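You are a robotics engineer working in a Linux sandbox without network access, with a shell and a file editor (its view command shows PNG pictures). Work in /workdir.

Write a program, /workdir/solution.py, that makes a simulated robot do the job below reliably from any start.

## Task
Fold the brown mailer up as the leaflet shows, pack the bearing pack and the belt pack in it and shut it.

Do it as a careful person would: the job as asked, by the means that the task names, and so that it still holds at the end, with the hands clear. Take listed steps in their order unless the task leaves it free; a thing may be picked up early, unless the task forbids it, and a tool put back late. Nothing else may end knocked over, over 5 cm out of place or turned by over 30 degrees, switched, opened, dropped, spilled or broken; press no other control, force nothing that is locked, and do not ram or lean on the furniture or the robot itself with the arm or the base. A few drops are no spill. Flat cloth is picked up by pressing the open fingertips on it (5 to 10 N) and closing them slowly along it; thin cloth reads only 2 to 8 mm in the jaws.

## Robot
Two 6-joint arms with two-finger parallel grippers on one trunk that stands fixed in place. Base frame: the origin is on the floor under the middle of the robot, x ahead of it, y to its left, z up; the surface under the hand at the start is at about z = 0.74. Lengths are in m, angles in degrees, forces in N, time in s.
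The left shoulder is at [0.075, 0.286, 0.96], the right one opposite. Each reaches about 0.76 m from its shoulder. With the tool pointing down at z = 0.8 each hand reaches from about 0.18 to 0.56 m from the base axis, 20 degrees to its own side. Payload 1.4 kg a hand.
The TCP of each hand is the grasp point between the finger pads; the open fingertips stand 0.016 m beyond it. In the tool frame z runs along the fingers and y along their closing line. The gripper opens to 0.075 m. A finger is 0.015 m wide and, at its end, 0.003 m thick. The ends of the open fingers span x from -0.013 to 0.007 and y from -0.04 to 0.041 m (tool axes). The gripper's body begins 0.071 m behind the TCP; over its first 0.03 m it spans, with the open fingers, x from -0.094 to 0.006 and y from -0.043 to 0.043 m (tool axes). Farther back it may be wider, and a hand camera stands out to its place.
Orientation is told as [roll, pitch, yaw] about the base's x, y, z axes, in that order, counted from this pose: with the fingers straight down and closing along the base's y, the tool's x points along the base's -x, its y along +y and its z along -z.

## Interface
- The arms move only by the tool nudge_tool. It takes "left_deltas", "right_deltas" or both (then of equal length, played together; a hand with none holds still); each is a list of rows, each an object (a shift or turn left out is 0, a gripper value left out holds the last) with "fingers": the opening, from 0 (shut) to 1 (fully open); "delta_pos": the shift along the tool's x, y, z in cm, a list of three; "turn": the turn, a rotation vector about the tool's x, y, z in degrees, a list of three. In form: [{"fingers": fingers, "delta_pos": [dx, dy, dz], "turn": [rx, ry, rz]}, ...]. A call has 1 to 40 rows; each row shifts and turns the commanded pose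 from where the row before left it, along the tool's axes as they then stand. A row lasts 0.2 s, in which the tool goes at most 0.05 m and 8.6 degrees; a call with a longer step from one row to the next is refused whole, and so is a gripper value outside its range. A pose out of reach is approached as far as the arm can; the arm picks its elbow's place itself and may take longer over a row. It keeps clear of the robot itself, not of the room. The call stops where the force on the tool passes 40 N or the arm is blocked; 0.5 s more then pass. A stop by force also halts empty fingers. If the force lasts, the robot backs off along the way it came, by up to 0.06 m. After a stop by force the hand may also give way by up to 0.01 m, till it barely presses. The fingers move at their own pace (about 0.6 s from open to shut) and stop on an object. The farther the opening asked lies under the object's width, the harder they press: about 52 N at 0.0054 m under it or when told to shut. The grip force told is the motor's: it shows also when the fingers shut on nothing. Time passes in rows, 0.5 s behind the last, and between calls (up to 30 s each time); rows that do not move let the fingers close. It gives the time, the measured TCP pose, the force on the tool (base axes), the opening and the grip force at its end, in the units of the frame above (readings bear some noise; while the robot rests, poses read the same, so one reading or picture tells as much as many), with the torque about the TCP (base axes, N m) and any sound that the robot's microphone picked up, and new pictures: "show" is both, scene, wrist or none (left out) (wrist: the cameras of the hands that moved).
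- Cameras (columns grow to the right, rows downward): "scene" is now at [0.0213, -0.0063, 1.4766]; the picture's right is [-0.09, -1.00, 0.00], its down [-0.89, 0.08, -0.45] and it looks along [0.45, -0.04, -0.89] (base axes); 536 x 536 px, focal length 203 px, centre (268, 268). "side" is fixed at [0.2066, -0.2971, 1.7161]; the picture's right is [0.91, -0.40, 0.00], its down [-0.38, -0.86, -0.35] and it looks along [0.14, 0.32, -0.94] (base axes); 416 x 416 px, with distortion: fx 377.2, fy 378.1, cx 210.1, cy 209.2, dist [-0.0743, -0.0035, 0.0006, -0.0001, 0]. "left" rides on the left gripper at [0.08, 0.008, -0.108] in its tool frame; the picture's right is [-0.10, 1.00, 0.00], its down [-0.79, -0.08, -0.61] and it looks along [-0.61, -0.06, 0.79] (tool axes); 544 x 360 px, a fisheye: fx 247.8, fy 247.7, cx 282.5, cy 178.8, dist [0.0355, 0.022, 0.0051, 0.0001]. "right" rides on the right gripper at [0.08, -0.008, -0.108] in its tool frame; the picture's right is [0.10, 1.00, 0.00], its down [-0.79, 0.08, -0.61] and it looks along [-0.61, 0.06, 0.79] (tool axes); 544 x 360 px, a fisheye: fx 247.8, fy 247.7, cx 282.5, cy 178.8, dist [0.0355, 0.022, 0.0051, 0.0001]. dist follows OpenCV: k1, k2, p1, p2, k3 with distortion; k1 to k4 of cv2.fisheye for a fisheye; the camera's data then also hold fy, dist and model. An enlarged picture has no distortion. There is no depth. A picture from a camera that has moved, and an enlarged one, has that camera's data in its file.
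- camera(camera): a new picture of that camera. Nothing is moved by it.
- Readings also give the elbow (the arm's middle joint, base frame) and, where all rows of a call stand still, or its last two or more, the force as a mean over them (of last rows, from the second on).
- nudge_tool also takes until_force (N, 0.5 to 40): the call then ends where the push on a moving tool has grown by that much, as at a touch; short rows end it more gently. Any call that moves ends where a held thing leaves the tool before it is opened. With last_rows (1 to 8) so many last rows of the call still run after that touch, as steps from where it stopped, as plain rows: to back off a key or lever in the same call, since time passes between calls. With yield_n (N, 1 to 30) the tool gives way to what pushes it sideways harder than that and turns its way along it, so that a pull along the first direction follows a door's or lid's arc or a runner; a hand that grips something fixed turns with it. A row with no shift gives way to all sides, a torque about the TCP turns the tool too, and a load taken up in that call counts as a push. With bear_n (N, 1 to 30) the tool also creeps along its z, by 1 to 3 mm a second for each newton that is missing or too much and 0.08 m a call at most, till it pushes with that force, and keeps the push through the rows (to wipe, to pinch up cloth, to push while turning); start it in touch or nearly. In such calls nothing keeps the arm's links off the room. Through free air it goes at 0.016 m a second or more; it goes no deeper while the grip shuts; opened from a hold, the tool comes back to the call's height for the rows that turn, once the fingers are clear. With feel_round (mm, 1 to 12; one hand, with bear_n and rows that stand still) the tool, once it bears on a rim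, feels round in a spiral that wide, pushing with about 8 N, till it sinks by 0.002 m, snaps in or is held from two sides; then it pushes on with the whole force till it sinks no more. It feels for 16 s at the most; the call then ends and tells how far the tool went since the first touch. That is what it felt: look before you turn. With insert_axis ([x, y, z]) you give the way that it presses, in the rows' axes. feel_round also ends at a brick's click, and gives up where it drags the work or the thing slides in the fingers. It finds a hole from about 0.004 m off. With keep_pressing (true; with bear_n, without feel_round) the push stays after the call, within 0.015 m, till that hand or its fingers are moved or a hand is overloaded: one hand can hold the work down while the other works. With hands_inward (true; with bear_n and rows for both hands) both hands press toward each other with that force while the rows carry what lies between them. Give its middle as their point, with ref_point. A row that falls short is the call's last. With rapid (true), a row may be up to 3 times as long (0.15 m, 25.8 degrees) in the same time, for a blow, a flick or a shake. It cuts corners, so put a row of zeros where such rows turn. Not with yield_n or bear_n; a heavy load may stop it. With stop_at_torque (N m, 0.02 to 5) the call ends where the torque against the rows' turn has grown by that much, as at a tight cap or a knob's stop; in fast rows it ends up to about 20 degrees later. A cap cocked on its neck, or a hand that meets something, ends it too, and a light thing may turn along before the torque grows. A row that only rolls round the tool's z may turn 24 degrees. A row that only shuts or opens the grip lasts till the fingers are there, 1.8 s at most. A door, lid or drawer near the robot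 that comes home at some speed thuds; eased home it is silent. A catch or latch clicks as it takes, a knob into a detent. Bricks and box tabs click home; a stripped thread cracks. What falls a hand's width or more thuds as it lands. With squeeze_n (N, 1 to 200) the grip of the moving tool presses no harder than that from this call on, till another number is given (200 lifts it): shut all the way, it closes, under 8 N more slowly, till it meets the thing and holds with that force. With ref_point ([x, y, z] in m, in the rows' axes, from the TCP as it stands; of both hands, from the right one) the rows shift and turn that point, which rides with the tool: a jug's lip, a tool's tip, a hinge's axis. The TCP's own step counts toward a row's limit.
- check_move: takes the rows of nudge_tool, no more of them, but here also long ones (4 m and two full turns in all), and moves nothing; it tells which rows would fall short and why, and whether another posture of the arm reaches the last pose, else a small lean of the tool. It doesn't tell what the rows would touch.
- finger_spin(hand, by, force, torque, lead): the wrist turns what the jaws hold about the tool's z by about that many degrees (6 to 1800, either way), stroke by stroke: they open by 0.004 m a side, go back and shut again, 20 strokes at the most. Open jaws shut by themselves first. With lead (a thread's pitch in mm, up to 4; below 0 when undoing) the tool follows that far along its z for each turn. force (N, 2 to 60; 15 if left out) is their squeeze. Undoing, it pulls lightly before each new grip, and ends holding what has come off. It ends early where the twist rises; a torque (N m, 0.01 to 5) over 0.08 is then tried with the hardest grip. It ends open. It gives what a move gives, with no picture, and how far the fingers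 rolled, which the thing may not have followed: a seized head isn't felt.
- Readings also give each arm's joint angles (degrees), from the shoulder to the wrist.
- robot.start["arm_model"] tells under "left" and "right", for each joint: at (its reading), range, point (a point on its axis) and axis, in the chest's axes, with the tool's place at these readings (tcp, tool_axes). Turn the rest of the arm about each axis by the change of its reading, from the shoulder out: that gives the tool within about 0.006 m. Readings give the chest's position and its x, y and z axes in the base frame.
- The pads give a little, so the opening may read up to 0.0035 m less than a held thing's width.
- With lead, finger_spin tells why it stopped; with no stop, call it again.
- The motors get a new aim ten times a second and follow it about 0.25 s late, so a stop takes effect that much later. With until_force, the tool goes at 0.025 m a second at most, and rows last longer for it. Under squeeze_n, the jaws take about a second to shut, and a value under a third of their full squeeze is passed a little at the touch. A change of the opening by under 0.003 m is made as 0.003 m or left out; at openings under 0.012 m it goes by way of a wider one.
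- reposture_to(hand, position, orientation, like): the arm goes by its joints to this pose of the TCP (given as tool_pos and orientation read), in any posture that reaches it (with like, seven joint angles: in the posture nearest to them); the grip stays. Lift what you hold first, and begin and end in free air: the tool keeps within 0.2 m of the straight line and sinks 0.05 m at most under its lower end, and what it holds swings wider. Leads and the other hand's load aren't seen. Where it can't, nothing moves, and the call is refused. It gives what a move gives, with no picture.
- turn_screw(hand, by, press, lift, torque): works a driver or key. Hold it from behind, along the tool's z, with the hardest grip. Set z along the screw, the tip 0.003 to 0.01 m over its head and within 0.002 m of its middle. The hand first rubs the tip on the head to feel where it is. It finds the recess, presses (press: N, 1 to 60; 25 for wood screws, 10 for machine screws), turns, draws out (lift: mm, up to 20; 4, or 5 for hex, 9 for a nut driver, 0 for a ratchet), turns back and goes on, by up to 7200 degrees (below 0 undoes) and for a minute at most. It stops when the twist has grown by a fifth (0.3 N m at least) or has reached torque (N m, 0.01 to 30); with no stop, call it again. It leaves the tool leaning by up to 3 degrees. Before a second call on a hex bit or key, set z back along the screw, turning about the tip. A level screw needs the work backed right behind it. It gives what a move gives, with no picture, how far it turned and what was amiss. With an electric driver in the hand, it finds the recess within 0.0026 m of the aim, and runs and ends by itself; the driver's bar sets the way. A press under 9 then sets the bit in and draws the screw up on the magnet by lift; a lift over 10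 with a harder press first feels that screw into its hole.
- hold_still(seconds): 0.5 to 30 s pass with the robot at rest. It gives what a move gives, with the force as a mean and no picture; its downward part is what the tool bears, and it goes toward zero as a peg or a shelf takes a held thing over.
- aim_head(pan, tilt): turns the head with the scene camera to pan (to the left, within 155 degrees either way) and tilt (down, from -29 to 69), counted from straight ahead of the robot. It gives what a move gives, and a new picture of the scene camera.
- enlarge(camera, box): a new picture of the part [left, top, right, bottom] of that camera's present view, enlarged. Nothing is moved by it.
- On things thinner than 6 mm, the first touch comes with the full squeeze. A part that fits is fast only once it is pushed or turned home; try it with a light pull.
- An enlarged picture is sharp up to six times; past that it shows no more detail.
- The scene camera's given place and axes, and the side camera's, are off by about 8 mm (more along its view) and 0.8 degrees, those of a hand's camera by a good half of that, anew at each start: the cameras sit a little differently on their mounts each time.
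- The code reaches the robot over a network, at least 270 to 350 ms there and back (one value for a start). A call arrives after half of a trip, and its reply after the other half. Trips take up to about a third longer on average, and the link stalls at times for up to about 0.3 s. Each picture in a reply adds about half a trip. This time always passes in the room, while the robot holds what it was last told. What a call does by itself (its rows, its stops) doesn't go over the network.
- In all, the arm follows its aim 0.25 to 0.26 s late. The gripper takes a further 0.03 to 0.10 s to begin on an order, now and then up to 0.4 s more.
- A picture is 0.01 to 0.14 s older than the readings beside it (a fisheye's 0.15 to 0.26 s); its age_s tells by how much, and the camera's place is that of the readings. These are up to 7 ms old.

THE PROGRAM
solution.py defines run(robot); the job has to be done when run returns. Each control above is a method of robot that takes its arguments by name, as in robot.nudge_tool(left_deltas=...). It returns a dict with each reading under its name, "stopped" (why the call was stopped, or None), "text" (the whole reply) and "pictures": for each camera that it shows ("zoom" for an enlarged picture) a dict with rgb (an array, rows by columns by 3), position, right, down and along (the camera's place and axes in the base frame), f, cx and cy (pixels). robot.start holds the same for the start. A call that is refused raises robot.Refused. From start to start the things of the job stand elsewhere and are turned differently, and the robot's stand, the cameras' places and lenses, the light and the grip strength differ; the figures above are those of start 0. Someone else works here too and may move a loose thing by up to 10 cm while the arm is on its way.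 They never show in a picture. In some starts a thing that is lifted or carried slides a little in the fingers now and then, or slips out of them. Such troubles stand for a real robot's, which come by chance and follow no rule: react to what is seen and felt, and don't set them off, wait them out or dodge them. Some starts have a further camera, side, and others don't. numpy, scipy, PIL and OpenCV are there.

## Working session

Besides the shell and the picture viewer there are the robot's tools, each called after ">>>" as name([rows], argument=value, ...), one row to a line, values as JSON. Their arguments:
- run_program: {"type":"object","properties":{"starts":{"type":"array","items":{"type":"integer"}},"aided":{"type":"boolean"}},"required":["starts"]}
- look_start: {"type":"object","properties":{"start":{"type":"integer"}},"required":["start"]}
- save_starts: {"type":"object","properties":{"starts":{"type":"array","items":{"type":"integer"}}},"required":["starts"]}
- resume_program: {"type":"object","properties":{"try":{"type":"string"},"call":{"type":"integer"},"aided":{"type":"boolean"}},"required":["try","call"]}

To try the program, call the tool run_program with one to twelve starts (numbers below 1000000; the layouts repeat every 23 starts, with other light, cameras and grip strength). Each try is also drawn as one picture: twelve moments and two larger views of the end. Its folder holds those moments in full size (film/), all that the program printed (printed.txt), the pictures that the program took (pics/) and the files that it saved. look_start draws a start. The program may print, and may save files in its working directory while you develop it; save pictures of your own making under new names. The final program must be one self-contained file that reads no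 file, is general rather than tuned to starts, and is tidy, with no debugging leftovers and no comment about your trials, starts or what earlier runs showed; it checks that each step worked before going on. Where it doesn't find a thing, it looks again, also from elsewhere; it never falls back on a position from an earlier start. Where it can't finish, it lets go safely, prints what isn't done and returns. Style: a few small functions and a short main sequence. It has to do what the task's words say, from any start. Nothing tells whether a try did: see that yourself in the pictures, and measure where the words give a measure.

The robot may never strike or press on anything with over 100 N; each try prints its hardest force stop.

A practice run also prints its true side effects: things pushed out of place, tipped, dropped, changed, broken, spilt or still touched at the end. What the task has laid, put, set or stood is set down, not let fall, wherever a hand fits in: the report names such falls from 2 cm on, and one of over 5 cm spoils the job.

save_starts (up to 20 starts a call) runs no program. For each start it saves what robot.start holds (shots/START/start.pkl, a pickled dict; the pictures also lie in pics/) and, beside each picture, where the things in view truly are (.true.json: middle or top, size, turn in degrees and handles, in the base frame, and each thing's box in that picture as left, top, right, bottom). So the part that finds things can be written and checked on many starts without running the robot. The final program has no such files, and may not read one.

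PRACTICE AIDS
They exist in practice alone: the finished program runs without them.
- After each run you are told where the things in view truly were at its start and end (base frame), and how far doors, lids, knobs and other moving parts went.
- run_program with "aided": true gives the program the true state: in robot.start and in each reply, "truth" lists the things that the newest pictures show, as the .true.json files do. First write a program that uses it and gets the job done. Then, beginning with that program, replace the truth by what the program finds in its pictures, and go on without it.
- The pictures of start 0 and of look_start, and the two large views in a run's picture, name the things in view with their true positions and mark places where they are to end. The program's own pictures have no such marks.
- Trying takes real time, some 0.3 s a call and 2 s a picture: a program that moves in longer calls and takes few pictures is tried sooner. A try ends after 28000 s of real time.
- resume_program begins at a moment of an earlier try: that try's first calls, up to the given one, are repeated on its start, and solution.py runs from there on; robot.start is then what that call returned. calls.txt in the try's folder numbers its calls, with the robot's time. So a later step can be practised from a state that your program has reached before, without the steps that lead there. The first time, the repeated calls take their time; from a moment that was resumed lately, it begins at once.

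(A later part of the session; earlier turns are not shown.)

>>> run_program(starts=[80,82,83,91,75,70,84,72,74,76,81,89], aided=true)

```text
start 80: the program ran to its end; ended at 187 s after 95 calls; force stops 0; side effects: none; picture: runs/094_start80/film.png
truly, at the start (base frame, m): brown mailer middle [0.289, -0.323, 0.741], turned -138.0 degrees; bearing pack middle [0.403, -0.116, 0.748], turned 61.0 degrees; brown mailer inside top [0.292, -0.326, 0.743], turned -138.0 degrees; belt pack middle [0.131, -0.56, 0.748], turned 106.0 degrees; brown mailer right inner wall middle [0.154, -0.445, 0.741], turned to 0.0 degrees (shut 90.0, open 0.0); brown mailer left front ear middle [0.316, -0.192, 0.741], turned to -0.0 degrees (shut 90.0, open 0.0); brown mailer right wall top middle [0.178, -0.424, 0.741], turned to 0.0 degrees (shut 90.0, open 0.0); brown mailer right back ear middle [0.262, -0.455, 0.741], turned to 0.0 degrees (shut 90.0, open 0.0); brown mailer right outer wall middle [0.202, -0.402, 0.741], turned to -0.0 degrees (shut 90.0, open 0.0); brown mailer right lid wing middle [0.324, -0.509, 0.741], turned to 0.0 degrees (shut 90.0, open 0.0); brown mailer left inner wall middle [0.424, -0.202, 0.741], turned to 0.0 degrees (shut 90.0, open 0.0); brown mailer left wall top middle [0.401, -0.223, 0.741], turned to 0.0 degrees (shut 90.0, open 0.0); brown mailer front wall middle [0.235, -0.263, 0.741], turned to 0.0 degrees (shut 90.0, open 0.0); brown mailer left outer wall middle [0.376, -0.245, 0.741], turned to -0.0 degrees (shut 90.0, open 0.0); brown mailer right front ear middle [0.155, -0.336, 0.741], turned to -0.0 degrees (shut 90.0, open 0.0); brown mailer back wall middle [0.344, -0.384, 0.741], turned to -0.0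 degrees (shut 90.0, open 0.0)
truly, at the end (base frame, m): brown mailer middle [0.289, -0.323, 0.741], turned -138.0 degrees; bearing pack middle [0.403, -0.116, 0.748], turned 61.0 degrees; brown mailer inside top [0.292, -0.326, 0.743], turned -138.0 degrees; belt pack middle [0.279, -0.692, 0.748], turned 49.0 degrees; brown mailer right inner wall middle [0.154, -0.445, 0.741], turned to 0.0 degrees (shut 90.0, open 0.0); brown mailer right wall top middle [0.178, -0.424, 0.741], turned to 0.0 degrees (shut 90.0, open 0.0); brown mailer right outer wall middle [0.202, -0.402, 0.741], turned to -0.0 degrees (shut 90.0, open 0.0); brown mailer right front ear middle [0.155, -0.336, 0.741], turned to -0.0 degrees (shut 90.0, open 0.0); brown mailer right back ear middle [0.262, -0.455, 0.741], turned to 0.0 degrees (shut 90.0, open 0.0); brown mailer right lid wing middle [0.324, -0.509, 0.741], turned to 0.0 degrees (shut 90.0, open 0.0); brown mailer front wall middle [0.235, -0.263, 0.741], turned to 0.0 degrees (shut 90.0, open 0.0); brown mailer back wall middle [0.344, -0.384, 0.741], turned to -0.0 degrees (shut 90.0, open 0.0); brown mailer lid middle [0.397, -0.443, 0.741], turned to -0.0 degrees (shut 90.0, open 0.0); brown mailer tuck flap middle [0.448, -0.5, 0.741], turned to -0.0 degrees (shut 90.0, open 0.0); brown mailer left outer wall middle [0.376, -0.245, 0.741], turned to -0.0 degrees (shut 90.0, open 0.0); brown mailer left front ear middle [0.316, -0.192, 0.741], turned to -0.0 degrees (shut 90.0, open 0.0)
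truly, parts that move: brown mailer right inner wall turns from 90 (shut) to 0 (open) degrees: 0 at the start, 0 to 0 on the way, 0 at the end; brown mailer left front ear turns from 90 (shut) to 0 (open) degrees: -0 at the start, -0 to -0 on the way, -0 at the end; brown mailer right wall top turns from 90 (shut) to 0 (open) degrees: 0 at the start, 0 to 0 on the way, 0 at the end; brown mailer right back ear turns from 90 (shut) to 0 (open) degrees: 0 at the start, 0 to 0 on the way, 0 at the end; brown mailer right outer wall turns from 90 (shut) to 0 (open) degrees: -0 at the start, -0 to -0 on the way, -0 at the end; brown mailer right lid wing turns from 90 (shut) to 0 (open) degrees: 0 at the start, 0 to 0 on the way, 0 at the end; brown mailer left inner wall turns from 90 (shut) to 0 (open) degrees: 0 at the start, 0 to 0 on the way, 0 at the end; brown mailer left wall top turns from 90 (shut) to 0 (open) degrees: 0 at the start, 0 to 0 on the way, 0 at the end

start 82: the program ran to its end; ended at 183 s after 88 calls; force stops 0; side effects: none; picture: runs/094_start82/film.png
truly, at the start (base frame, m): brown mailer middle [0.376, -0.375, 0.741], turned -149.0 degrees; bearing pack middle [0.556, -0.075, 0.748], turned -106.0 degrees; brown mailer inside top [0.378, -0.379, 0.743], turned -149.0 degrees; belt pack middle [0.14, -0.555, 0.748], turned -167.0 degrees; brown mailer right inner wall middle [0.22, -0.468, 0.741], turned to 0.0 degrees (shut 90.0, open 0.0); brown mailer right wall top middle [0.247, -0.452, 0.741], turned to 0.0 degrees (shut 90.0, open 0.0); brown mailer right back ear middle [0.325, -0.499, 0.741], turned to 0.0 degrees (shut 90.0, open 0.0); brown mailer right lid wing middle [0.375, -0.564, 0.741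], turned to 0.0 degrees (shut 90.0, open 0.0); brown mailer right outer wall middle [0.275, -0.435, 0.741], turned to -0.0 degrees (shut 90.0, open 0.0); brown mailer right front ear middle [0.242, -0.362, 0.741], turned to -0.0 degrees (shut 90.0, open 0.0); brown mailer back wall middle [0.418, -0.445, 0.741], turned to -0.0 degrees (shut 90.0, open 0.0); brown mailer lid middle [0.459, -0.514, 0.741], turned to -0.0 degrees (shut 90.0, open 0.0); brown mailer tuck flap middle [0.498, -0.579, 0.741], turned to -0.0 degrees (shut 90.0, open 0.0); brown mailer front wall middle [0.334, -0.305, 0.741], turned to 0.0 degrees (shut 90.0, open 0.0); brown mailer left lid wing middle [0.543, -0.464, 0.741], turned to 0.0 degrees (shut 90.0, open 0.0)
truly, at the end (base frame, m): brown mailer middle [0.376, -0.375, 0.741], turned -149.0 degrees; bearing pack middle [0.556, -0.075, 0.748], turned -106.0 degrees; brown mailer inside top [0.378, -0.379, 0.743], turned -149.0 degrees; belt pack middle [0.285, -0.733, 0.748], turned -132.0 degrees; brown mailer right inner wall middle [0.22, -0.468, 0.741], turned to 0.0 degrees (shut 90.0, open 0.0); brown mailer right wall top middle [0.247, -0.452, 0.741], turned to 0.0 degrees (shut 90.0, open 0.0); brown mailer right front ear middle [0.242, -0.362, 0.741], turned to -0.0 degrees (shut 90.0, open 0.0); brown mailer right outer wall middle [0.275, -0.435, 0.741], turned to -0.0 degrees (shut 90.0, open 0.0); brown mailer right back ear middle [0.325, -0.499, 0.741], turned to 0.0 degrees (shut 90.0, open 0.0); brown mailer front wall middle [0.334, -0.305, 0.741], turned to 0.0 degrees (shut 90.0, open 0.0); brown mailer right lid wing middle [0.375, -0.564, 0.741], turned to 0.0 degrees (shut 90.0, open 0.0); brown mailer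 back wall middle [0.418, -0.445, 0.741], turned to -0.0 degrees (shut 90.0, open 0.0); brown mailer lid middle [0.459, -0.514, 0.741], turned to -0.0 degrees (shut 90.0, open 0.0); brown mailer left front ear middle [0.428, -0.251, 0.741], turned to -0.0 degrees (shut 90.0, open 0.0); brown mailer left outer wall middle [0.477, -0.315, 0.741], turned to -0.0 degrees (shut 90.0, open 0.0); brown mailer left back ear middle [0.51, -0.389, 0.741], turned to 0.0 degrees (shut 90.0, open 0.0)
truly, parts that move: brown mailer right inner wall turns from 90 (shut) to 0 (open) degrees: 0 at the start, 0 to 0 on the way, 0 at the end; brown mailer right wall top turns from 90 (shut) to 0 (open) degrees: 0 at the start, 0 to 0 on the way, 0 at the end; brown mailer right back ear turns from 90 (shut) to 0 (open) degrees: 0 at the start, 0 to 0 on the way, 0 at the end; brown mailer right lid wing turns from 90 (shut) to 0 (open) degrees: 0 at the start, 0 to 0 on the way, 0 at the end; brown mailer right outer wall turns from 90 (shut) to 0 (open) degrees: -0 at the start, -0 to -0 on the way, -0 at the end; brown mailer right front ear turns from 90 (shut) to 0 (open) degrees: -0 at the start, -0 to -0 on the way, -0 at the end; brown mailer back wall turns from 90 (shut) to 0 (open) degrees: -0 at the start, -0 to -0 on the way, -0 at the end; brown mailer lid turns from 90 (shut) to 0 (open) degrees: -0 at the start, -0 to -0 on the way, -0 at the end

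start 83: the program ran to its end; ended at 126 s after 61 calls; force stops 0; side effects: none; picture: runs/094_start83/film.png
truly, at the start (base frame, m): brown mailer middle [0.401, -0.29, 0.741], turned 178.0 degrees; bearing pack middle [0.498, -0.088, 0.748], turned 67.0 degrees; brown mailer inside top [0.4, -0.294, 0.743], turned 178.0 degrees; belt pack middle [0.211, -0.596, 0.748], turned 73.0 degrees; brown mailer right inner wall middle [0.219, -0.284, 0.741], turned to 0.0 degrees (shut 90.0, open 0.0); brown mailer right wall top middle [0.251, -0.285, 0.741], turned to 0.0 degrees (shut 90.0, open 0.0); brown mailer right outer wall middle [0.283, -0.286, 0.741], turned to -0.0 degrees (shut 90.0, open 0.0); brown mailer right back ear middle [0.29, -0.367, 0.741], turned to 0.0 degrees (shut 90.0, open 0.0); brown mailer right front ear middle [0.295, -0.207, 0.741], turned to -0.0 degrees (shut 90.0, open 0.0); brown mailer right lid wing middle [0.298, -0.449, 0.741], turned to 0.0 degrees (shut 90.0, open 0.0); brown mailer back wall middle [0.398, -0.371, 0.741], turned to -0.0 degrees (shut 90.0, open 0.0); brown mailer front wall middle [0.403, -0.209, 0.741], turned to 0.0 degrees (shut 90.0, open 0.0); brown mailer lid middle [0.396, -0.451, 0.741], turned to -0.0 degrees (shut 90.0, open 0.0); brown mailer tuck flap middle [0.393, -0.527, 0.741], turned to -0.0 degrees (shut 90.0, open 0.0); brown mailer left back ear middle [0.506, -0.373, 0.741], turned to 0.0 degrees (shut 90.0, open 0.0); brown mailer left outer wall middle [0.518, -0.293, 0.741], turned to -0.0 degrees (shut 90.0, open 0.0)
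truly, at the end (base frame, m): brown mailer middle [0.401, -0.29, 0.741], turned 178.0 degrees; bearing pack middle [0.498, -0.088, 0.748], turned 67.0 degrees; brown mailer inside top [0.4, -0.294, 0.743], turned 178.0 degrees; belt pack middle [0.211, -0.596, 0.748], turned 73.0 degrees; brown mailer right inner wall middle [0.219, -0.284, 0.741], turned to 0.0 degrees (shut 90.0, open 0.0); brown mailer right wall top middle [0.251, -0.285, 0.741], turned to 0.0 degrees (shut 90.0, open 0.0); brown mailer right outer wall middle [0.283, -0.286, 0.741], turned to -0.0 degrees (shut 90.0, open 0.0); brown mailer right back ear middle [0.29, -0.367, 0.741], turned to 0.0 degrees (shut 90.0, open 0.0); brown mailer right front ear middle [0.295, -0.207, 0.741], turned to -0.0 degrees (shut 90.0, open 0.0); brown mailer right lid wing middle [0.298, -0.449, 0.741], turned to 0.0 degrees (shut 90.0, open 0.0); brown mailer back wall middle [0.398, -0.371, 0.741], turned to -0.0 degrees (shut 90.0, open 0.0); brown mailer front wall middle [0.403, -0.209, 0.741], turned to 0.0 degrees (shut 90.0, open 0.0); brown mailer lid middle [0.396, -0.451, 0.741], turned to -0.0 degrees (shut 90.0, open 0.0); brown mailer tuck flap middle [0.393, -0.527, 0.741], turned to -0.0 degrees (shut 90.0, open 0.0); brown mailer left back ear middle [0.506, -0.373, 0.741], turned to 0.0 degrees (shut 90.0, open 0.0); brown mailer left outer wall middle [0.518, -0.293, 0.741], turned to -0.0 degrees (shut 90.0, open 0.0)
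truly, parts that move: brown mailer right inner wall turns from 90 (shut) to 0 (open) degrees: 0 at the start, 0 to 0 on the way, 0 at the end; brown mailer right wall top turns from 90 (shut) to 0 (open) degrees: 0 at the start, 0 to 0 on the way, 0 at the end; brown mailer right outer wall turns from 90 (shut) to 0 (open) degrees: -0 at the start, -0 to -0 on the way, -0 at the end; brown mailer right back ear turns from 90 (shut) to 0 (open) degrees: 0 at the start, 0 to 0 on the way, 0 at the end; brown mailer right front ear turns from 90 (shut) to 0 (open) degrees: -0 at the start, -0 to -0 on the way, -0 at the end; brown mailer right lid wing turns from 90 (shut) to 0 (open) degrees: 0 at the start, 0 to 0 on the way, 0 at the end; brown mailer back wall turns from 90 (shut) to 0 (open) degrees: -0 at the start, -0 to -0 on the way, -0 at the end; brown mailer front wall turns from 90 (shut) to 0 (open) degrees: 0 at the start, 0 to 0 on the way, 0 at the end

start 91: the program ran to its end; ended at 382 s after 152 calls; force stops 0; side effects: none; picture: runs/094_start91/film.png
truly, at the start (base frame, m): brown mailer middle [0.454, -0.398, 0.741], turned 84.0 degrees; bearing pack middle [0.601, -0.064, 0.748], turned -46.0 degrees; brown mailer inside top [0.45, -0.398, 0.743], turned 84.0 degrees; belt pack middle [0.171, -0.508, 0.748], turned 102.0 degrees; brown mailer left lid wing middle [0.284, -0.48, 0.741], turned to 0.0 degrees (shut 90.0, open 0.0); brown mailer left back ear middle [0.364, -0.498, 0.741], turned to 0.0 degrees (shut 90.0, open 0.0); brown mailer tuck flap middle [0.218, -0.375, 0.741], turned to -0.0 degrees (shut 90.0, open 0.0); brown mailer left inner wall middle [0.436, -0.579, 0.741], turned to 0.0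 degrees (shut 90.0, open 0.0); brown mailer left wall top middle [0.439, -0.548, 0.741], turned to 0.0 degrees (shut 90.0, open 0.0); brown mailer lid middle [0.294, -0.382, 0.741], turned to -0.0 degrees (shut 90.0, open 0.0); brown mailer left outer wall middle [0.443, -0.515, 0.741], turned to -0.0 degrees (shut 90.0, open 0.0); brown mailer back wall middle [0.373, -0.39, 0.741], turned to -0.0 degrees (shut 90.0, open 0.0); brown mailer left front ear middle [0.523, -0.514, 0.741], turned to -0.0 degrees (shut 90.0, open 0.0); brown mailer right lid wing middle [0.303, -0.285, 0.741], turned to 0.0 degrees (shut 90.0, open 0.0); leaflet middle [0.588, -0.674, 0.873], turned -139.0 degrees; brown mailer right back ear middle [0.386, -0.283, 0.741], turned to 0.0 degrees (shut 90.0, open 0.0)
truly, at the end (base frame, m): brown mailer middle [0.372, -0.122, 0.742], turned -146.0 degrees; bearing pack middle [0.275, -0.702, 0.748], turned -133.0 degrees; brown mailer inside top [0.374, -0.125, 0.743], turned -146.0 degrees; belt pack middle [0.171, -0.508, 0.748], turned 102.0 degrees; brown mailer right inner wall middle [0.221, -0.223, 0.742], turned to -0.0 degrees (shut 90.0, open 0.0); brown mailer right wall top middle [0.247, -0.205, 0.742], turned to -0.0 degrees (shut 90.0, open 0.0); brown mailer right back ear middle [0.326, -0.248, 0.742], turned to 0.2 degrees (shut 90.0, open 0.0); brown mailer right lid wing middle [0.38, -0.311, 0.742], turned to 0.2 degrees (shut 90.0, open 0.0); brown mailer right outer wall middle [0.274, -0.187, 0.742], turned to 0.0 degrees (shut 90.0, open 0.0); brown mailer right front ear middle [0.238, -0.115, 0.742], turned to 0.4 degrees (shut 90.0, open 0.0); brown mailer left front ear middle [0.417, 0.005, 0.742], turned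 to 0.3 degrees (shut 90.0, open 0.0); brown mailer front wall middle [0.327, -0.054, 0.742], turned to 0.1 degrees (shut 90.0, open 0.0); brown mailer lid middle [0.461, -0.256, 0.742], turned to 0.0 degrees (shut 90.0, open 0.0); brown mailer back wall middle [0.417, -0.19, 0.742], turned to -0.0 degrees (shut 90.0, open 0.0); brown mailer tuck flap middle [0.503, -0.32, 0.742], turned to 0.3 degrees (shut 90.0, open 0.0)
truly, parts that move: brown mailer left lid wing turns from 90 (shut) to 0 (open) degrees: 0 at the start, 0 to 0.3 on the way, 0.3 at the end; brown mailer left back ear turns from 90 (shut) to 0 (open) degrees: 0 at the start, 0 to 0.4 on the way, 0.3 at the end; brown mailer tuck flap turns from 90 (shut) to 0 (open) degrees: -0 at the start, -0 to 0.3 on the way, 0.3 at the end; brown mailer left inner wall turns from 90 (shut) to 0 (open) degrees: 0 at the start, 0 to 0.4 on the way, 0.1 at the end; brown mailer left wall top turns from 90 (shut) to 0 (open) degrees: 0 at the start, -0.2 to 0.5 on the way, -0.1 at the end; brown mailer lid turns from 90 (shut) to 0 (open) degrees: -0 at the start, -0 to 0.1 on the way, 0 at the end; brown mailer left outer wall turns from 90 (shut) to 0 (open) degrees: -0 at the start, -0.1 to 0.1 on the way, 0 at the end; brown mailer back wall turns from 90 (shut) to 0 (open) degrees: -0 at the start, -0 to -0 on the way, -0 at the end

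start 75: the program ran to its end; ended at 253 s after 114 calls; force stops 0; side effects: none; picture: runs/094_start75/film.png
truly, at the start (base frame, m): brown mailer middle [0.454, -0.144, 0.741], turned -96.0 degrees; bearing pack middle [0.413, 0.298, 0.748], turned -4.0 degrees; brown mailer inside top [0.458, -0.144, 0.743], turned -96.0 degrees; belt pack middle [0.5, -0.41, 0.748], turned 45.0 degrees; silicone sock middle [0.373, 0.448, 0.75], turned -90.0 degrees; brown mailer right front ear middle [0.362, -0.242, 0.741], turned to -0.0 degrees (shut 90.0, open 0.0); brown mailer right outer wall middle [0.441, -0.26, 0.741], turned to -0.0 degrees (shut 90.0, open 0.0); brown mailer right wall top middle [0.437, -0.293, 0.741], turned to 0.0 degrees (shut 90.0, open 0.0); brown mailer front wall middle [0.373, -0.135, 0.741], turned to 0.0 degrees (shut 90.0, open 0.0); brown mailer right inner wall middle [0.434, -0.324, 0.741], turned to 0.0 degrees (shut 90.0, open 0.0); brown mailer right back ear middle [0.522, -0.26, 0.741], turned to 0.0 degrees (shut 90.0, open 0.0); brown mailer left front ear middle [0.386, -0.027, 0.741], turned to -0.0 degrees (shut 90.0, open 0.0); brown mailer back wall middle [0.535, -0.153, 0.741], turned to -0.0 degrees (shut 90.0, open 0.0); brown mailer left outer wall middle [0.467, -0.027, 0.741], turned to -0.0 degrees (shut 90.0, open 0.0); scrap tray middle [0.613, 0.318, 0.751], turned -90.0 degrees; brown mailer right lid wing middle [0.604, -0.259, 0.741], turned to 0.0 degrees (shut 90.0, open 0.0)
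truly, at the end (base frame, m): brown mailer middle [0.366, -0.03, 0.742], turned -127.0 degrees; bearing pack middle [0.371, 0.33, 0.748], turned -66.0 degrees; brown mailer inside top [0.369, -0.032, 0.743], turned -127.0 degrees; belt pack middle [0.419, -0.392, 0.748], turned 45.0 degrees; brown mailer right inner wall middle [0.256, -0.175, 0.742], turned to -0.0 degrees (shut 90.0, open 0.0); brown mailer right wall top middle [0.275, -0.149, 0.742], turned to 0.3 degrees (shut 90.0, open 0.0); brown mailer right outer wall middle [0.295, -0.123, 0.742], turned to 0.0 degrees (shut 90.0, open 0.0); brown mailer right back ear middle [0.364, -0.164, 0.742], turned to 0.1 degrees (shut 90.0, open 0.0); silicone sock middle [0.373, 0.448, 0.75], turned -90.0 degrees; brown mailer right lid wing middle [0.436, -0.206, 0.742], turned to 0.1 degrees (shut 90.0, open 0.0); brown mailer right front ear middle [0.237, -0.067, 0.742], turned to 0.1 degrees (shut 90.0, open 0.0); brown mailer left front ear middle [0.367, 0.105, 0.742], turned to 0.0 degrees (shut 90.0, open 0.0); brown mailer front wall middle [0.301, 0.019, 0.742], turned to 0.1 degrees (shut 90.0, open 0.0); brown mailer back wall middle [0.431, -0.079, 0.742], turned to 0.0 degrees (shut 90.0, open 0.0); brown mailer left inner wall middle [0.475, 0.115, 0.742], turned to 0.1 degrees (shut 90.0, open 0.0); brown mailer left wall top middle [0.456, 0.09, 0.742], turned to -0.1 degrees (shut 90.0, open 0.0)
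truly, parts that move: brown mailer right front ear turns from 90 (shut) to 0 (open) degrees: -0 at the start, -0 to 0.1 on the way, 0.1 at the end; brown mailer right outer wall turns from 90 (shut) to 0 (open) degrees: -0 at the start, -0.1 to 0.1 on the way, 0 at the end; brown mailer right wall top turns from 90 (shut) to 0 (open) degrees: 0 at the start, 0 to 0.4 on the way, 0.3 at the end; brown mailer front wall turns from 90 (shut) to 0 (open) degrees: 0 at the start, 0 to 0.1 on the way, 0.1 at the end; brown mailer right inner wall turns from 90 (shut) to 0 (open) degrees: 0 at the start, 0 to 0 on the way, -0 at the end; brown mailer right back ear turns from 90 (shut) to 0 (open) degrees: 0 at the start, 0 to 0.1 on the way, 0.1 at the end; brown mailer left front ear turns from 90 (shut) to 0 (open) degrees: -0 at the start, -0 to -0 on the way, 0 at the end; brown mailer back wall turns from 90 (shut) to 0 (open) degrees: -0 at the start, -0 to 0.1 on the way, 0 at the end

start 70: the program ran to its end; ended at 1070 s after 380 calls; force stops 0; side effects: none; picture: runs/094_start70/film.png
truly, at the start (base frame, m): brown mailer middle [0.36, -0.066, 0.741], turned -120.0 degrees; bearing pack middle [0.377, 0.228, 0.748], turned -160.0 degrees; brown mailer inside top [0.363, -0.068, 0.743], turned -120.0 degrees; belt pack middle [0.491, -0.343, 0.748], turned 32.0 degrees; brown mailer left front ear middle [0.343, 0.067, 0.741], turned to -0.0 degrees (shut 90.0, open 0.0); brown mailer left outer wall middle [0.417, 0.036, 0.741], turned to -0.0 degrees (shut 90.0, open 0.0); brown mailer left wall top middle [0.433, 0.065, 0.741], turned to 0.0 degrees (shut 90.0, open 0.0); brown mailer left inner wall middle [0.449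, 0.092, 0.741], turned to 0.0 degrees (shut 90.0, open 0.0); brown mailer front wall middle [0.289, -0.026, 0.741], turned to 0.0 degrees (shut 90.0, open 0.0); brown mailer right outer wall middle [0.302, -0.168, 0.741], turned to -0.0 degrees (shut 90.0, open 0.0); brown mailer right wall top middle [0.286, -0.196, 0.741], turned to 0.0 degrees (shut 90.0, open 0.0); brown mailer right inner wall middle [0.27, -0.224, 0.741], turned to 0.0 degrees (shut 90.0, open 0.0); brown mailer right front ear middle [0.237, -0.12, 0.741], turned to -0.0 degrees (shut 90.0, open 0.0); brown mailer right back ear middle [0.376, -0.199, 0.741], turned to 0.0 degrees (shut 90.0, open 0.0); brown mailer left back ear middle [0.482, -0.011, 0.741], turned to 0.0 degrees (shut 90.0, open 0.0); brown mailer back wall middle [0.431, -0.106, 0.741], turned to -0.0 degrees (shut 90.0, open 0.0)
truly, at the end (base frame, m): brown mailer middle [0.408, -0.046, 0.741], turned -87.0 degrees; bearing pack middle [0.41, -0.015, 0.751], turned -178.0 degrees; brown mailer inside top [0.412, -0.046, 0.743], turned -87.0 degrees; belt pack middle [0.406, -0.078, 0.751], turned 1.0 degrees; silicone sock middle [0.323, 0.448, 0.75], turned -90.0 degrees; brown mailer right front ear middle [0.381, -0.133, 0.769], turned to 89.5 degrees (shut 90.0, open 0.0); brown mailer right wall top middle [0.411, -0.132, 0.8], turned to 84.0 degrees (shut 90.0, open 0.0); brown mailer right outer wall middle [0.412, -0.135, 0.771], turned to 89.5 degrees (shut 90.0, open 0.0); brown mailer right inner wall middle [0.411, -0.128, 0.772], turned to 95.3 degrees (shut 90.0, open 0.0); brown mailer right lid wing middle [0.412, -0.118, 0.777], turned to 103.3 degrees (shut 90.0, open 0.0); brown mailer front wall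 middle [0.355, -0.049, 0.77], turned to 89.1 degrees (shut 90.0, open 0.0); brown mailer tuck flap middle [0.358, -0.049, 0.769], turned to 88.2 degrees (shut 90.0, open 0.0); brown mailer lid middle [0.408, -0.046, 0.797], turned to 91.3 degrees (shut 90.0, open 0.0); brown mailer left wall top middle [0.404, 0.039, 0.8], turned to 82.1 degrees (shut 90.0, open 0.0); brown mailer left front ear middle [0.374, 0.037, 0.769], turned to 89.5 degrees (shut 90.0, open 0.0); brown mailer left outer wall middle [0.403, 0.042, 0.771], turned to 89.6 degrees (shut 90.0, open 0.0)
truly, parts that move: brown mailer left front ear turns from 90 (shut) to 0 (open) degrees: -0 at the start, -29 to 164.8 on the way, 89.5 at the end; brown mailer left outer wall turns from 90 (shut) to 0 (open) degrees: -0 at the start, -0.1 to 90.1 on the way, 89.6 at the end; brown mailer left wall top turns from 90 (shut) to 0 (open) degrees: 0 at the start, -0.7 to 98.5 on the way, 82.1 at the end; brown mailer left inner wall turns from 90 (shut) to 0 (open) degrees: 0 at the start, 0 to 109.8 on the way, 97.1 at the end; brown mailer front wall turns from 90 (shut) to 0 (open) degrees: 0 at the start, 0 to 148.3 on the way, 89.1 at the end; brown mailer right outer wall turns from 90 (shut) to 0 (open) degrees: -0 at the start, -0.5 to 90.4 on the way, 89.5 at the end; brown mailer right wall top turns from 90 (shut) to 0 (open) degrees: 0 at the start, -0.1 to 98.4 on the way, 84 at the end; brown mailer right inner wall turns from 90 (shut) to 0 (open) degrees: 0 at the start, 0 to 106.1 on the way, 95.3 at the end

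start 84: the program ran to its end; ended at 1154 s after 422 calls; force stops 0; side effects: none; picture: runs/094_start84/film.png
truly, at the start (base frame, m): brown mailer middle [0.461, -0.093, 0.741], turned -68.0 degrees; bearing pack middle [0.519, 0.192, 0.748], turned -160.0 degrees; brown mailer inside top [0.465, -0.092, 0.743], turned -68.0 degrees; belt pack middle [0.437, -0.353, 0.748], turned -17.0 degrees; brown mailer right front ear middle [0.427, -0.223, 0.741], turned to -0.0 degrees (shut 90.0, open 0.0); brown mailer front wall middle [0.386, -0.123, 0.741], turned to 0.0 degrees (shut 90.0, open 0.0); brown mailer right outer wall middle [0.505, -0.202, 0.741], turned to -0.0 degrees (shut 90.0, open 0.0); brown mailer right wall top middle [0.516, -0.232, 0.741], turned to 0.0 degrees (shut 90.0, open 0.0); silicone sock middle [0.423, 0.448, 0.75], turned -90.0 degrees; brown mailer left front ear middle [0.347, -0.022, 0.741], turned to -0.0 degrees (shut 90.0, open 0.0); brown mailer right inner wall middle [0.528, -0.262, 0.741], turned to 0.0 degrees (shut 90.0, open 0.0); brown mailer right back ear middle [0.575, -0.164, 0.741], turned to 0.0 degrees (shut 90.0, open 0.0); brown mailer left outer wall middle [0.418, 0.016, 0.741], turned to -0.0 degrees (shut 90.0, open 0.0); brown mailer back wall middle [0.537, -0.063, 0.741], turned to -0.0 degrees (shut 90.0, open 0.0); brown mailer left wall top middle [0.406, 0.046, 0.741], turned to 0.0 degrees (shut 90.0, open 0.0); brown mailer left inner wall middle [0.394, 0.076, 0.741], turned to 0.0 degrees (shut 90.0, open 0.0)
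truly, at the end (base frame, m): brown mailer middle [0.395, -0.041, 0.741], turned -87.0 degrees; bearing pack middle [0.406, -0.008, 0.751], turned -178.0 degrees; brown mailer inside top [0.399, -0.04, 0.743], turned -87.0 degrees; belt pack middle [0.394, -0.067, 0.751], turned 6.0 degrees; brown mailer right front ear middle [0.369, -0.127, 0.769], turned to 89.5 degrees (shut 90.0, open 0.0); brown mailer right wall top middle [0.399, -0.126, 0.8], turned to 80.3 degrees (shut 90.0, open 0.0); brown mailer right outer wall middle [0.399, -0.129, 0.771], turned to 89.6 degrees (shut 90.0, open 0.0); brown mailer right inner wall middle [0.399, -0.122, 0.772], turned to 98.9 degrees (shut 90.0, open 0.0); brown mailer right lid wing middle [0.399, -0.113, 0.777], turned to 103.3 degrees (shut 90.0, open 0.0); silicone sock middle [0.423, 0.448, 0.75], turned -90.0 degrees; brown mailer right back ear middle [0.428, -0.124, 0.769], turned to 89.5 degrees (shut 90.0, open 0.0); brown mailer front wall middle [0.342, -0.043, 0.77], turned to 89.3 degrees (shut 90.0, open 0.0); brown mailer tuck flap middle [0.345, -0.043, 0.769], turned to 88.1 degrees (shut 90.0, open 0.0); brown mailer lid middle [0.395, -0.041, 0.797], turned to 91.5 degrees (shut 90.0, open 0.0); brown mailer left wall top middle [0.391, 0.044, 0.8], turned to 81.2 degrees (shut 90.0, open 0.0); brown mailer left front ear middle [0.361, 0.043, 0.769], turned to 89.5 degrees (shut 90.0, open 0.0)
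truly, parts that move: brown mailer right front ear turns from 90 (shut) to 0 (open) degrees: -0 at the start, -29.4 to 164.5 on the way, 89.5 at the end; brown mailer front wall turns from 90 (shut) to 0 (open) degrees: 0 at the start, 0 to 148.4 on the way, 89.3 at the end; brown mailer right outer wall turns from 90 (shut) to 0 (open) degrees: -0 at the start, -0.6 to 90.4 on the way, 89.6 at the end; brown mailer right wall top turns from 90 (shut) to 0 (open) degrees: 0 at the start, -0.1 to 98.2 on the way, 80.3 at the end; brown mailer left front ear turns from 90 (shut) to 0 (open) degrees: -0 at the start, -29.4 to 164.7 on the way, 89.5 at the end; brown mailer right inner wall turns from 90 (shut) to 0 (open) degrees: 0 at the start, 0 to 111.1 on the way, 98.9 at the end; brown mailer right back ear turns from 90 (shut) to 0 (open) degrees: 0 at the start, -38.8 to 170.8 on the way, 89.5 at the end; brown mailer left outer wall turns from 90 (shut) to 0 (open) degrees: -0 at the start, -0.1 to 90.4 on the way, 89.6 at the end

start 72: the program ran to its end; ended at 230 s after 108 calls; force stops 0; side effects: none; picture: runs/094_start72/film.png
truly, at the start (base frame, m): brown mailer middle [0.398, -0.08, 0.741], turned -125.0 degrees; bearing pack middle [0.467, 0.288, 0.748], turned -95.0 degrees; brown mailer inside top [0.401, -0.082, 0.743], turned -125.0 degrees; belt pack middle [0.37, -0.303, 0.748], turned -171.0 degrees; brown mailer left front ear middle [0.395, 0.054, 0.741], turned to -0.0 degrees (shut 90.0, open 0.0); brown mailer front wall middle [0.332, -0.033, 0.741], turned to 0.0 degrees (shut 90.0, open 0.0); brown mailer left outer wall middle [0.466, 0.016, 0.741], turned to -0.0 degrees (shut 90.0, open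 0.0); brown mailer left wall top middle [0.485, 0.042, 0.741], turned to 0.0 degrees (shut 90.0, open 0.0); brown mailer left inner wall middle [0.503, 0.068, 0.741], turned to 0.0 degrees (shut 90.0, open 0.0); brown mailer right front ear middle [0.27, -0.121, 0.741], turned to -0.0 degrees (shut 90.0, open 0.0); brown mailer right outer wall middle [0.33, -0.176, 0.741], turned to -0.0 degrees (shut 90.0, open 0.0); brown mailer right wall top middle [0.311, -0.202, 0.741], turned to 0.0 degrees (shut 90.0, open 0.0); brown mailer right inner wall middle [0.293, -0.228, 0.741], turned to 0.0 degrees (shut 90.0, open 0.0); brown mailer right back ear middle [0.401, -0.214, 0.741], turned to 0.0 degrees (shut 90.0, open 0.0); brown mailer left back ear middle [0.526, -0.038, 0.741], turned to 0.0 degrees (shut 90.0, open 0.0); brown mailer back wall middle [0.464, -0.127, 0.741], turned to -0.0 degrees (shut 90.0, open 0.0)
truly, at the end (base frame, m): brown mailer middle [0.356, -0.043, 0.742], turned -127.0 degrees; bearing pack middle [0.461, 0.335, 0.748], turned -178.0 degrees; brown mailer inside top [0.359, -0.045, 0.743], turned -127.0 degrees; belt pack middle [0.55, -0.416, 0.748], turned 98.0 degrees; brown mailer right inner wall middle [0.247, -0.188, 0.742], turned to 0.0 degrees (shut 90.0, open 0.0); brown mailer right wall top middle [0.266, -0.163, 0.742], turned to 0.0 degrees (shut 90.0, open 0.0); brown mailer right outer wall middle [0.286, -0.137, 0.742], turned to 0.1 degrees (shut 90.0, open 0.0); brown mailer right back ear middle [0.356, -0.177, 0.742], turned to 0.2 degrees (shut 90.0, open 0.0); silicone sock middle [0.373, 0.448, 0.75], turned -90.0 degrees; brown mailer right front ear middle [0.228, -0.081, 0.742], turned to 0.0 degrees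 (shut 90.0, open 0.0); brown mailer right lid wing middle [0.427, -0.218, 0.742], turned to 0.2 degrees (shut 90.0, open 0.0); brown mailer left front ear middle [0.357, 0.092, 0.742], turned to 0.0 degrees (shut 90.0, open 0.0); brown mailer back wall middle [0.422, -0.092, 0.742], turned to 0.1 degrees (shut 90.0, open 0.0); brown mailer front wall middle [0.291, 0.006, 0.742], turned to 0.0 degrees (shut 90.0, open 0.0); brown mailer left inner wall middle [0.465, 0.103, 0.742], turned to 0.0 degrees (shut 90.0, open 0.0); brown mailer lid middle [0.486, -0.139, 0.742], turned to 0.0 degrees (shut 90.0, open 0.0)
truly, parts that move: brown mailer left front ear turns from 90 (shut) to 0 (open) degrees: -0 at the start, -0 to -0 on the way, 0 at the end; brown mailer front wall turns from 90 (shut) to 0 (open) degrees: 0 at the start, 0 to 0 on the way, 0 at the end; brown mailer left outer wall turns from 90 (shut) to 0 (open) degrees: -0 at the start, -0 to 0.2 on the way, 0 at the end; brown mailer left wall top turns from 90 (shut) to 0 (open) degrees: 0 at the start, 0 to 0 on the way, 0 at the end; brown mailer left inner wall turns from 90 (shut) to 0 (open) degrees: 0 at the start, 0 to 0 on the way, 0 at the end; brown mailer right front ear turns from 90 (shut) to 0 (open) degrees: -0 at the start, -0 to -0 on the way, 0 at the end; brown mailer right outer wall turns from 90 (shut) to 0 (open) degrees: -0 at the start, -0 to 0.2 on the way, 0.1 at the end; brown mailer right wall top turns from 90 (shut) to 0 (open) degrees: 0 at the start, 0 to 0 on the way, 0 at the end

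start 74: the program ran to its end; ended at 847 s after 307 calls; force stops 3, the hardest at 40 N; side effects: none; picture: runs/094_start74/film.png
truly, at the start (base frame, m): brown mailer middle [0.385, -0.031, 0.741], turned -153.0 degrees; bearing pack middle [0.26, 0.203, 0.748], turned 159.0 degrees; brown mailer inside top [0.386, -0.034, 0.743], turned -153.0 degrees; belt pack middle [0.399, -0.426, 0.748], turned 91.0 degrees; brown mailer right lid wing middle [0.371, -0.219, 0.741], turned to 0.0 degrees (shut 90.0, open 0.0); brown mailer right back ear middle [0.325, -0.151, 0.741], turned to 0.0 degrees (shut 90.0, open 0.0); brown mailer right front ear middle [0.252, -0.008, 0.741], turned to -0.0 degrees (shut 90.0, open 0.0); brown mailer front wall middle [0.348, 0.042, 0.741], turned to 0.0 degrees (shut 90.0, open 0.0); brown mailer lid middle [0.458, -0.175, 0.741], turned to -0.0 degrees (shut 90.0, open 0.0); brown mailer tuck flap middle [0.492, -0.242, 0.741], turned to -0.0 degrees (shut 90.0, open 0.0); brown mailer back wall middle [0.422, -0.103, 0.741], turned to -0.0 degrees (shut 90.0, open 0.0); brown mailer right outer wall middle [0.28, -0.084, 0.741], turned to -0.0 degrees (shut 90.0, open 0.0); brown mailer right wall top middle [0.251, -0.099, 0.741], turned to 0.0 degrees (shut 90.0, open 0.0); brown mailer right inner wall middle [0.223, -0.113, 0.741], turned to 0.0 degrees (shut 90.0, open 0.0); brown mailer left front ear middle [0.445, 0.09, 0.741], turned to -0.0 degrees (shut 90.0, open 0.0); brown mailer left lid wing middle [0.546, -0.13, 0.741], turned to 0.0 degrees (shut 90.0, open 0.0)
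truly, at the end (base frame, m): brown mailer middle [0.393, 0.073, 0.741], turned -91.0 degrees; bearing pack middle [0.272, 0.332, 0.748], turned 119.0 degrees; brown mailer inside top [0.397, 0.073, 0.743], turned -91.0 degrees; belt pack middle [0.399, -0.426, 0.748], turned 91.0 degrees; brown mailer left front ear middle [0.357, 0.167, 0.773], turned to 69.0 degrees (shut 90.0, open 0.0); silicone sock middle [0.273, 0.448, 0.75], turned -90.0 degrees; brown mailer left inner wall middle [0.395, 0.255, 0.742], turned to 0.3 degrees (shut 90.0, open 0.0); brown mailer left wall top middle [0.395, 0.223, 0.742], turned to -0.2 degrees (shut 90.0, open 0.0); brown mailer left lid wing middle [0.453, 0.171, 0.851], turned to -0.7 degrees (shut 90.0, open 0.0); brown mailer left outer wall middle [0.394, 0.191, 0.742], turned to 0.3 degrees (shut 90.0, open 0.0); brown mailer left back ear middle [0.425, 0.161, 0.77], turned to 82.5 degrees (shut 90.0, open 0.0); brown mailer front wall middle [0.334, 0.074, 0.77], turned to 77.9 degrees (shut 90.0, open 0.0); brown mailer right inner wall middle [0.39, -0.098, 0.784], turned to 0.8 degrees (shut 90.0, open 0.0); brown mailer tuck flap middle [0.456, 0.072, 0.926], turned to -0.4 degrees (shut 90.0, open 0.0); brown mailer lid middle [0.451, 0.072, 0.85], turned to -0.9 degrees (shut 90.0, open 0.0); brown mailer right wall top middle [0.39, -0.07, 0.769], turned to 0.6 degrees (shut 90.0, open 0.0)
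truly, parts that move: brown mailer right lid wing turns from 90 (shut) to 0 (open) degrees: 0 at the start, 0 to 0.6 on the way, 0.4 at the end; brown mailer right back ear turns from 90 (shut) to 0 (open) degrees: 0 at the start, -38.3 to 168.9 on the way, 87.4 at the end; brown mailer right front ear turns from 90 (shut) to 0 (open) degrees: -0 at the start, -26.7 to 166.6 on the way, 87.9 at the end; brown mailer front wall turns from 90 (shut) to 0 (open) degrees: 0 at the start, 0 to 147.1 on the way, 77.9 at the end; brown mailer lid turns from 90 (shut) to 0 (open) degrees: -0 at the start, -12.6 to 24.2 on the way, -0.9 at the end; brown mailer tuck flap turns from 90 (shut) to 0 (open) degrees: -0 at the start, -0.8 to 1.3 on the way, -0.4 at the end; brown mailer back wall turns from 90 (shut) to 0 (open) degrees: -0 at the start, -0 to 152.2 on the way, 87.2 at the end; brown mailer right outer wall turns from 90 (shut) to 0 (open) degrees: -0 at the start, -0.1 to 32.1 on the way, 27.5 at the end

start 76: the program ran to its end; ended at 1174 s after 422 calls; force stops 0; side effects: none; picture: runs/094_start76/film.png
truly, at the start (base frame, m): brown mailer middle [0.447, -0.163, 0.741], turned 14.0 degrees; bearing pack middle [0.36, 0.166, 0.748], turned -154.0 degrees; brown mailer inside top [0.446, -0.159, 0.743], turned 14.0 degrees; belt pack middle [0.377, -0.353, 0.748], turned 61.0 degrees; brown mailer left lid wing middle [0.312, -0.03, 0.741], turned to 0.0 degrees (shut 90.0, open 0.0); brown mailer tuck flap middle [0.389, 0.067, 0.741], turned to -0.0 degrees (shut 90.0, open 0.0); brown mailer lid middle [0.408, -0.006, 0.741], turned to -0.0 degrees (shut 90.0, open 0.0); brown mailer left back ear middle [0.323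, -0.112, 0.741], turned to 0.0 degrees (shut 90.0, open 0.0); brown mailer left inner wall middle [0.271, -0.207, 0.741], turned to 0.0 degrees (shut 90.0, open 0.0); brown mailer back wall middle [0.427, -0.084, 0.741], turned to -0.0 degrees (shut 90.0, open 0.0); brown mailer left front ear middle [0.362, -0.267, 0.741], turned to -0.0 degrees (shut 90.0, open 0.0); brown mailer left wall top middle [0.302, -0.2, 0.741], turned to 0.0 degrees (shut 90.0, open 0.0); brown mailer left outer wall middle [0.333, -0.192, 0.741], turned to -0.0 degrees (shut 90.0, open 0.0); brown mailer right lid wing middle [0.503, 0.018, 0.741], turned to 0.0 degrees (shut 90.0, open 0.0); brown mailer front wall middle [0.467, -0.242, 0.741], turned to 0.0 degrees (shut 90.0, open 0.0); brown mailer right back ear middle [0.532, -0.059, 0.741], turned to 0.0 degrees (shut 90.0, open 0.0)
truly, at the end (base frame, m): brown mailer middle [0.402, 0.015, 0.741], turned -95.0 degrees; bearing pack middle [0.406, 0.044, 0.751], turned 173.0 degrees; brown mailer inside top [0.406, 0.015, 0.743], turned -95.0 degrees; belt pack middle [0.401, -0.014, 0.751], turned -8.0 degrees; silicone sock middle [0.323, 0.448, 0.75], turned -90.0 degrees; brown mailer left front ear middle [0.38, 0.103, 0.769], turned to 89.5 degrees (shut 90.0, open 0.0); brown mailer left wall top middle [0.41, 0.1, 0.8], turned to 81.0 degrees (shut 90.0, open 0.0); brown mailer right wall top middle [0.394, -0.07, 0.8], turned to 80.0 degrees (shut 90.0, open 0.0); brown mailer left outer wall middle [0.41, 0.103, 0.771], turned to 89.6 degrees (shut 90.0, open 0.0); brown mailer right front ear middle [0.364, -0.067, 0.769], turned to 89.5 degrees (shut 90.0, open 0.0); brown mailer left inner wall middle [0.41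, 0.096, 0.772], turned to 98.2 degrees (shut 90.0, open 0.0); brown mailer left lid wing middle [0.41, 0.087, 0.777], turned to 103.3 degrees (shut 90.0, open 0.0); brown mailer right outer wall middle [0.394, -0.073, 0.771], turned to 89.6 degrees (shut 90.0, open 0.0); brown mailer right inner wall middle [0.394, -0.066, 0.772], turned to 99.2 degrees (shut 90.0, open 0.0); brown mailer right lid wing middle [0.396, -0.057, 0.777], turned to 103.2 degrees (shut 90.0, open 0.0); brown mailer left back ear middle [0.439, 0.097, 0.769], turned to 89.5 degrees (shut 90.0, open 0.0)
truly, parts that move: brown mailer left lid wing turns from 90 (shut) to 0 (open) degrees: 0 at the start, 0 to 172 on the way, 103.3 at the end; brown mailer tuck flap turns from 90 (shut) to 0 (open) degrees: -0 at the start, -2.1 to 108.5 on the way, 88.2 at the end; brown mailer lid turns from 90 (shut) to 0 (open) degrees: -0 at the start, -10.6 to 91.4 on the way, 91.4 at the end; brown mailer left back ear turns from 90 (shut) to 0 (open) degrees: 0 at the start, -38.3 to 158.4 on the way, 89.5 at the end; brown mailer left inner wall turns from 90 (shut) to 0 (open) degrees: 0 at the start, 0 to 110 on the way, 98.2 at the end; brown mailer back wall turns from 90 (shut) to 0 (open) degrees: -0 at the start, -0 to 152.2 on the way, 91.2 at the end; brown mailer left front ear turns from 90 (shut) to 0 (open) degrees: -0 at the start, -29.5 to 165.7 on the way, 89.5 at the end; brown mailer left wall top turns from 90 (shut) to 0 (open) degrees: 0 at the start, -0.7 to 98.6 on the way, 81 at the end

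start 81: the program ran to its end; ended at 225 s after 100 calls; force stops 0; side effects: none; picture: runs/094_start81/film.png
truly, at the start (base frame, m): brown mailer middle [0.36, -0.11, 0.741], turned -104.0 degrees; bearing pack middle [0.553, 0.173, 0.748], turned 16.0 degrees; brown mailer inside top [0.364, -0.111, 0.743], turned -104.0 degrees; belt pack middle [0.419, -0.425, 0.748], turned 131.0 degrees; silicone sock middle [0.323, 0.448, 0.75], turned -90.0 degrees; brown mailer right outer wall middle [0.331, -0.224, 0.741], turned to -0.0 degrees (shut 90.0, open 0.0); brown mailer right wall top middle [0.323, -0.255, 0.741], turned to 0.0 degrees (shut 90.0, open 0.0); brown mailer right inner wall middle [0.315, -0.286, 0.741], turned to 0.0 degrees (shut 90.0, open 0.0); brown mailer right front ear middle [0.256, -0.194, 0.741], turned to -0.0 degrees (shut 90.0, open 0.0); brown mailer right back ear middle [0.411, -0.234, 0.741], turned to 0.0 degrees (shut 90.0, open 0.0); brown mailer front wall middle [0.281, -0.09, 0.741], turned to 0.0 degrees (shut 90.0, open 0.0); brown mailer back wall middle [0.439, -0.13, 0.741], turned to -0.0 degrees (shut 90.0, open 0.0); brown mailer right lid wing middle [0.493, -0.245, 0.741], turned to 0.0 degrees (shut 90.0, open 0.0); brown mailer lid middle [0.516, -0.15, 0.741], turned to -0.0 degrees (shut 90.0, open 0.0); brown mailer left outer wall middle [0.389, 0.004, 0.741], turned to -0.0 degrees (shut 90.0, open 0.0); brown mailer left front ear middle [0.309, 0.015, 0.741], turned to -0.0 degrees (shut 90.0, open 0.0)
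truly, at the end (base frame, m): brown mailer middle [0.351, -0.035, 0.742], turned -124.0 degrees; bearing pack middle [0.436, 0.349, 0.748], turned 77.0 degrees; brown mailer inside top [0.355, -0.038, 0.743], turned -124.0 degrees; belt pack middle [0.419, -0.425, 0.748], turned 131.0 degrees; brown mailer right inner wall middle [0.248, -0.185, 0.742], turned to 0.0 degrees (shut 90.0, open 0.0); brown mailer right wall top middle [0.266, -0.159, 0.742], turned to -0.1 degrees (shut 90.0, open 0.0); silicone sock middle [0.323, 0.448, 0.75], turned -90.0 degrees; brown mailer right outer wall middle [0.285, -0.132, 0.742], turned to 0.0 degrees (shut 90.0, open 0.0); brown mailer right back ear middle [0.356, -0.17, 0.742], turned to 0.1 degrees (shut 90.0, open 0.0); brown mailer right front ear middle [0.224, -0.079, 0.742], turned to 0.0 degrees (shut 90.0, open 0.0); brown mailer right lid wing middle [0.429, -0.208, 0.742], turned to 0.1 degrees (shut 90.0, open 0.0); brown mailer left front ear middle [0.346, 0.099, 0.742], turned to 0.1 degrees (shut 90.0, open 0.0); brown mailer left inner wall middle [0.454, 0.114, 0.742], turned to 0.1 degrees (shut 90.0, open 0.0); brown mailer back wall middle [0.419, -0.082, 0.741], turned to 0.0 degrees (shut 90.0, open 0.0); brown mailer front wall middle [0.284, 0.011, 0.742], turned to 0.0 degrees (shut 90.0, open 0.0); brown mailer left wall top middle [0.436, 0.088, 0.742], turned to -0.1 degrees (shut 90.0, open 0.0)
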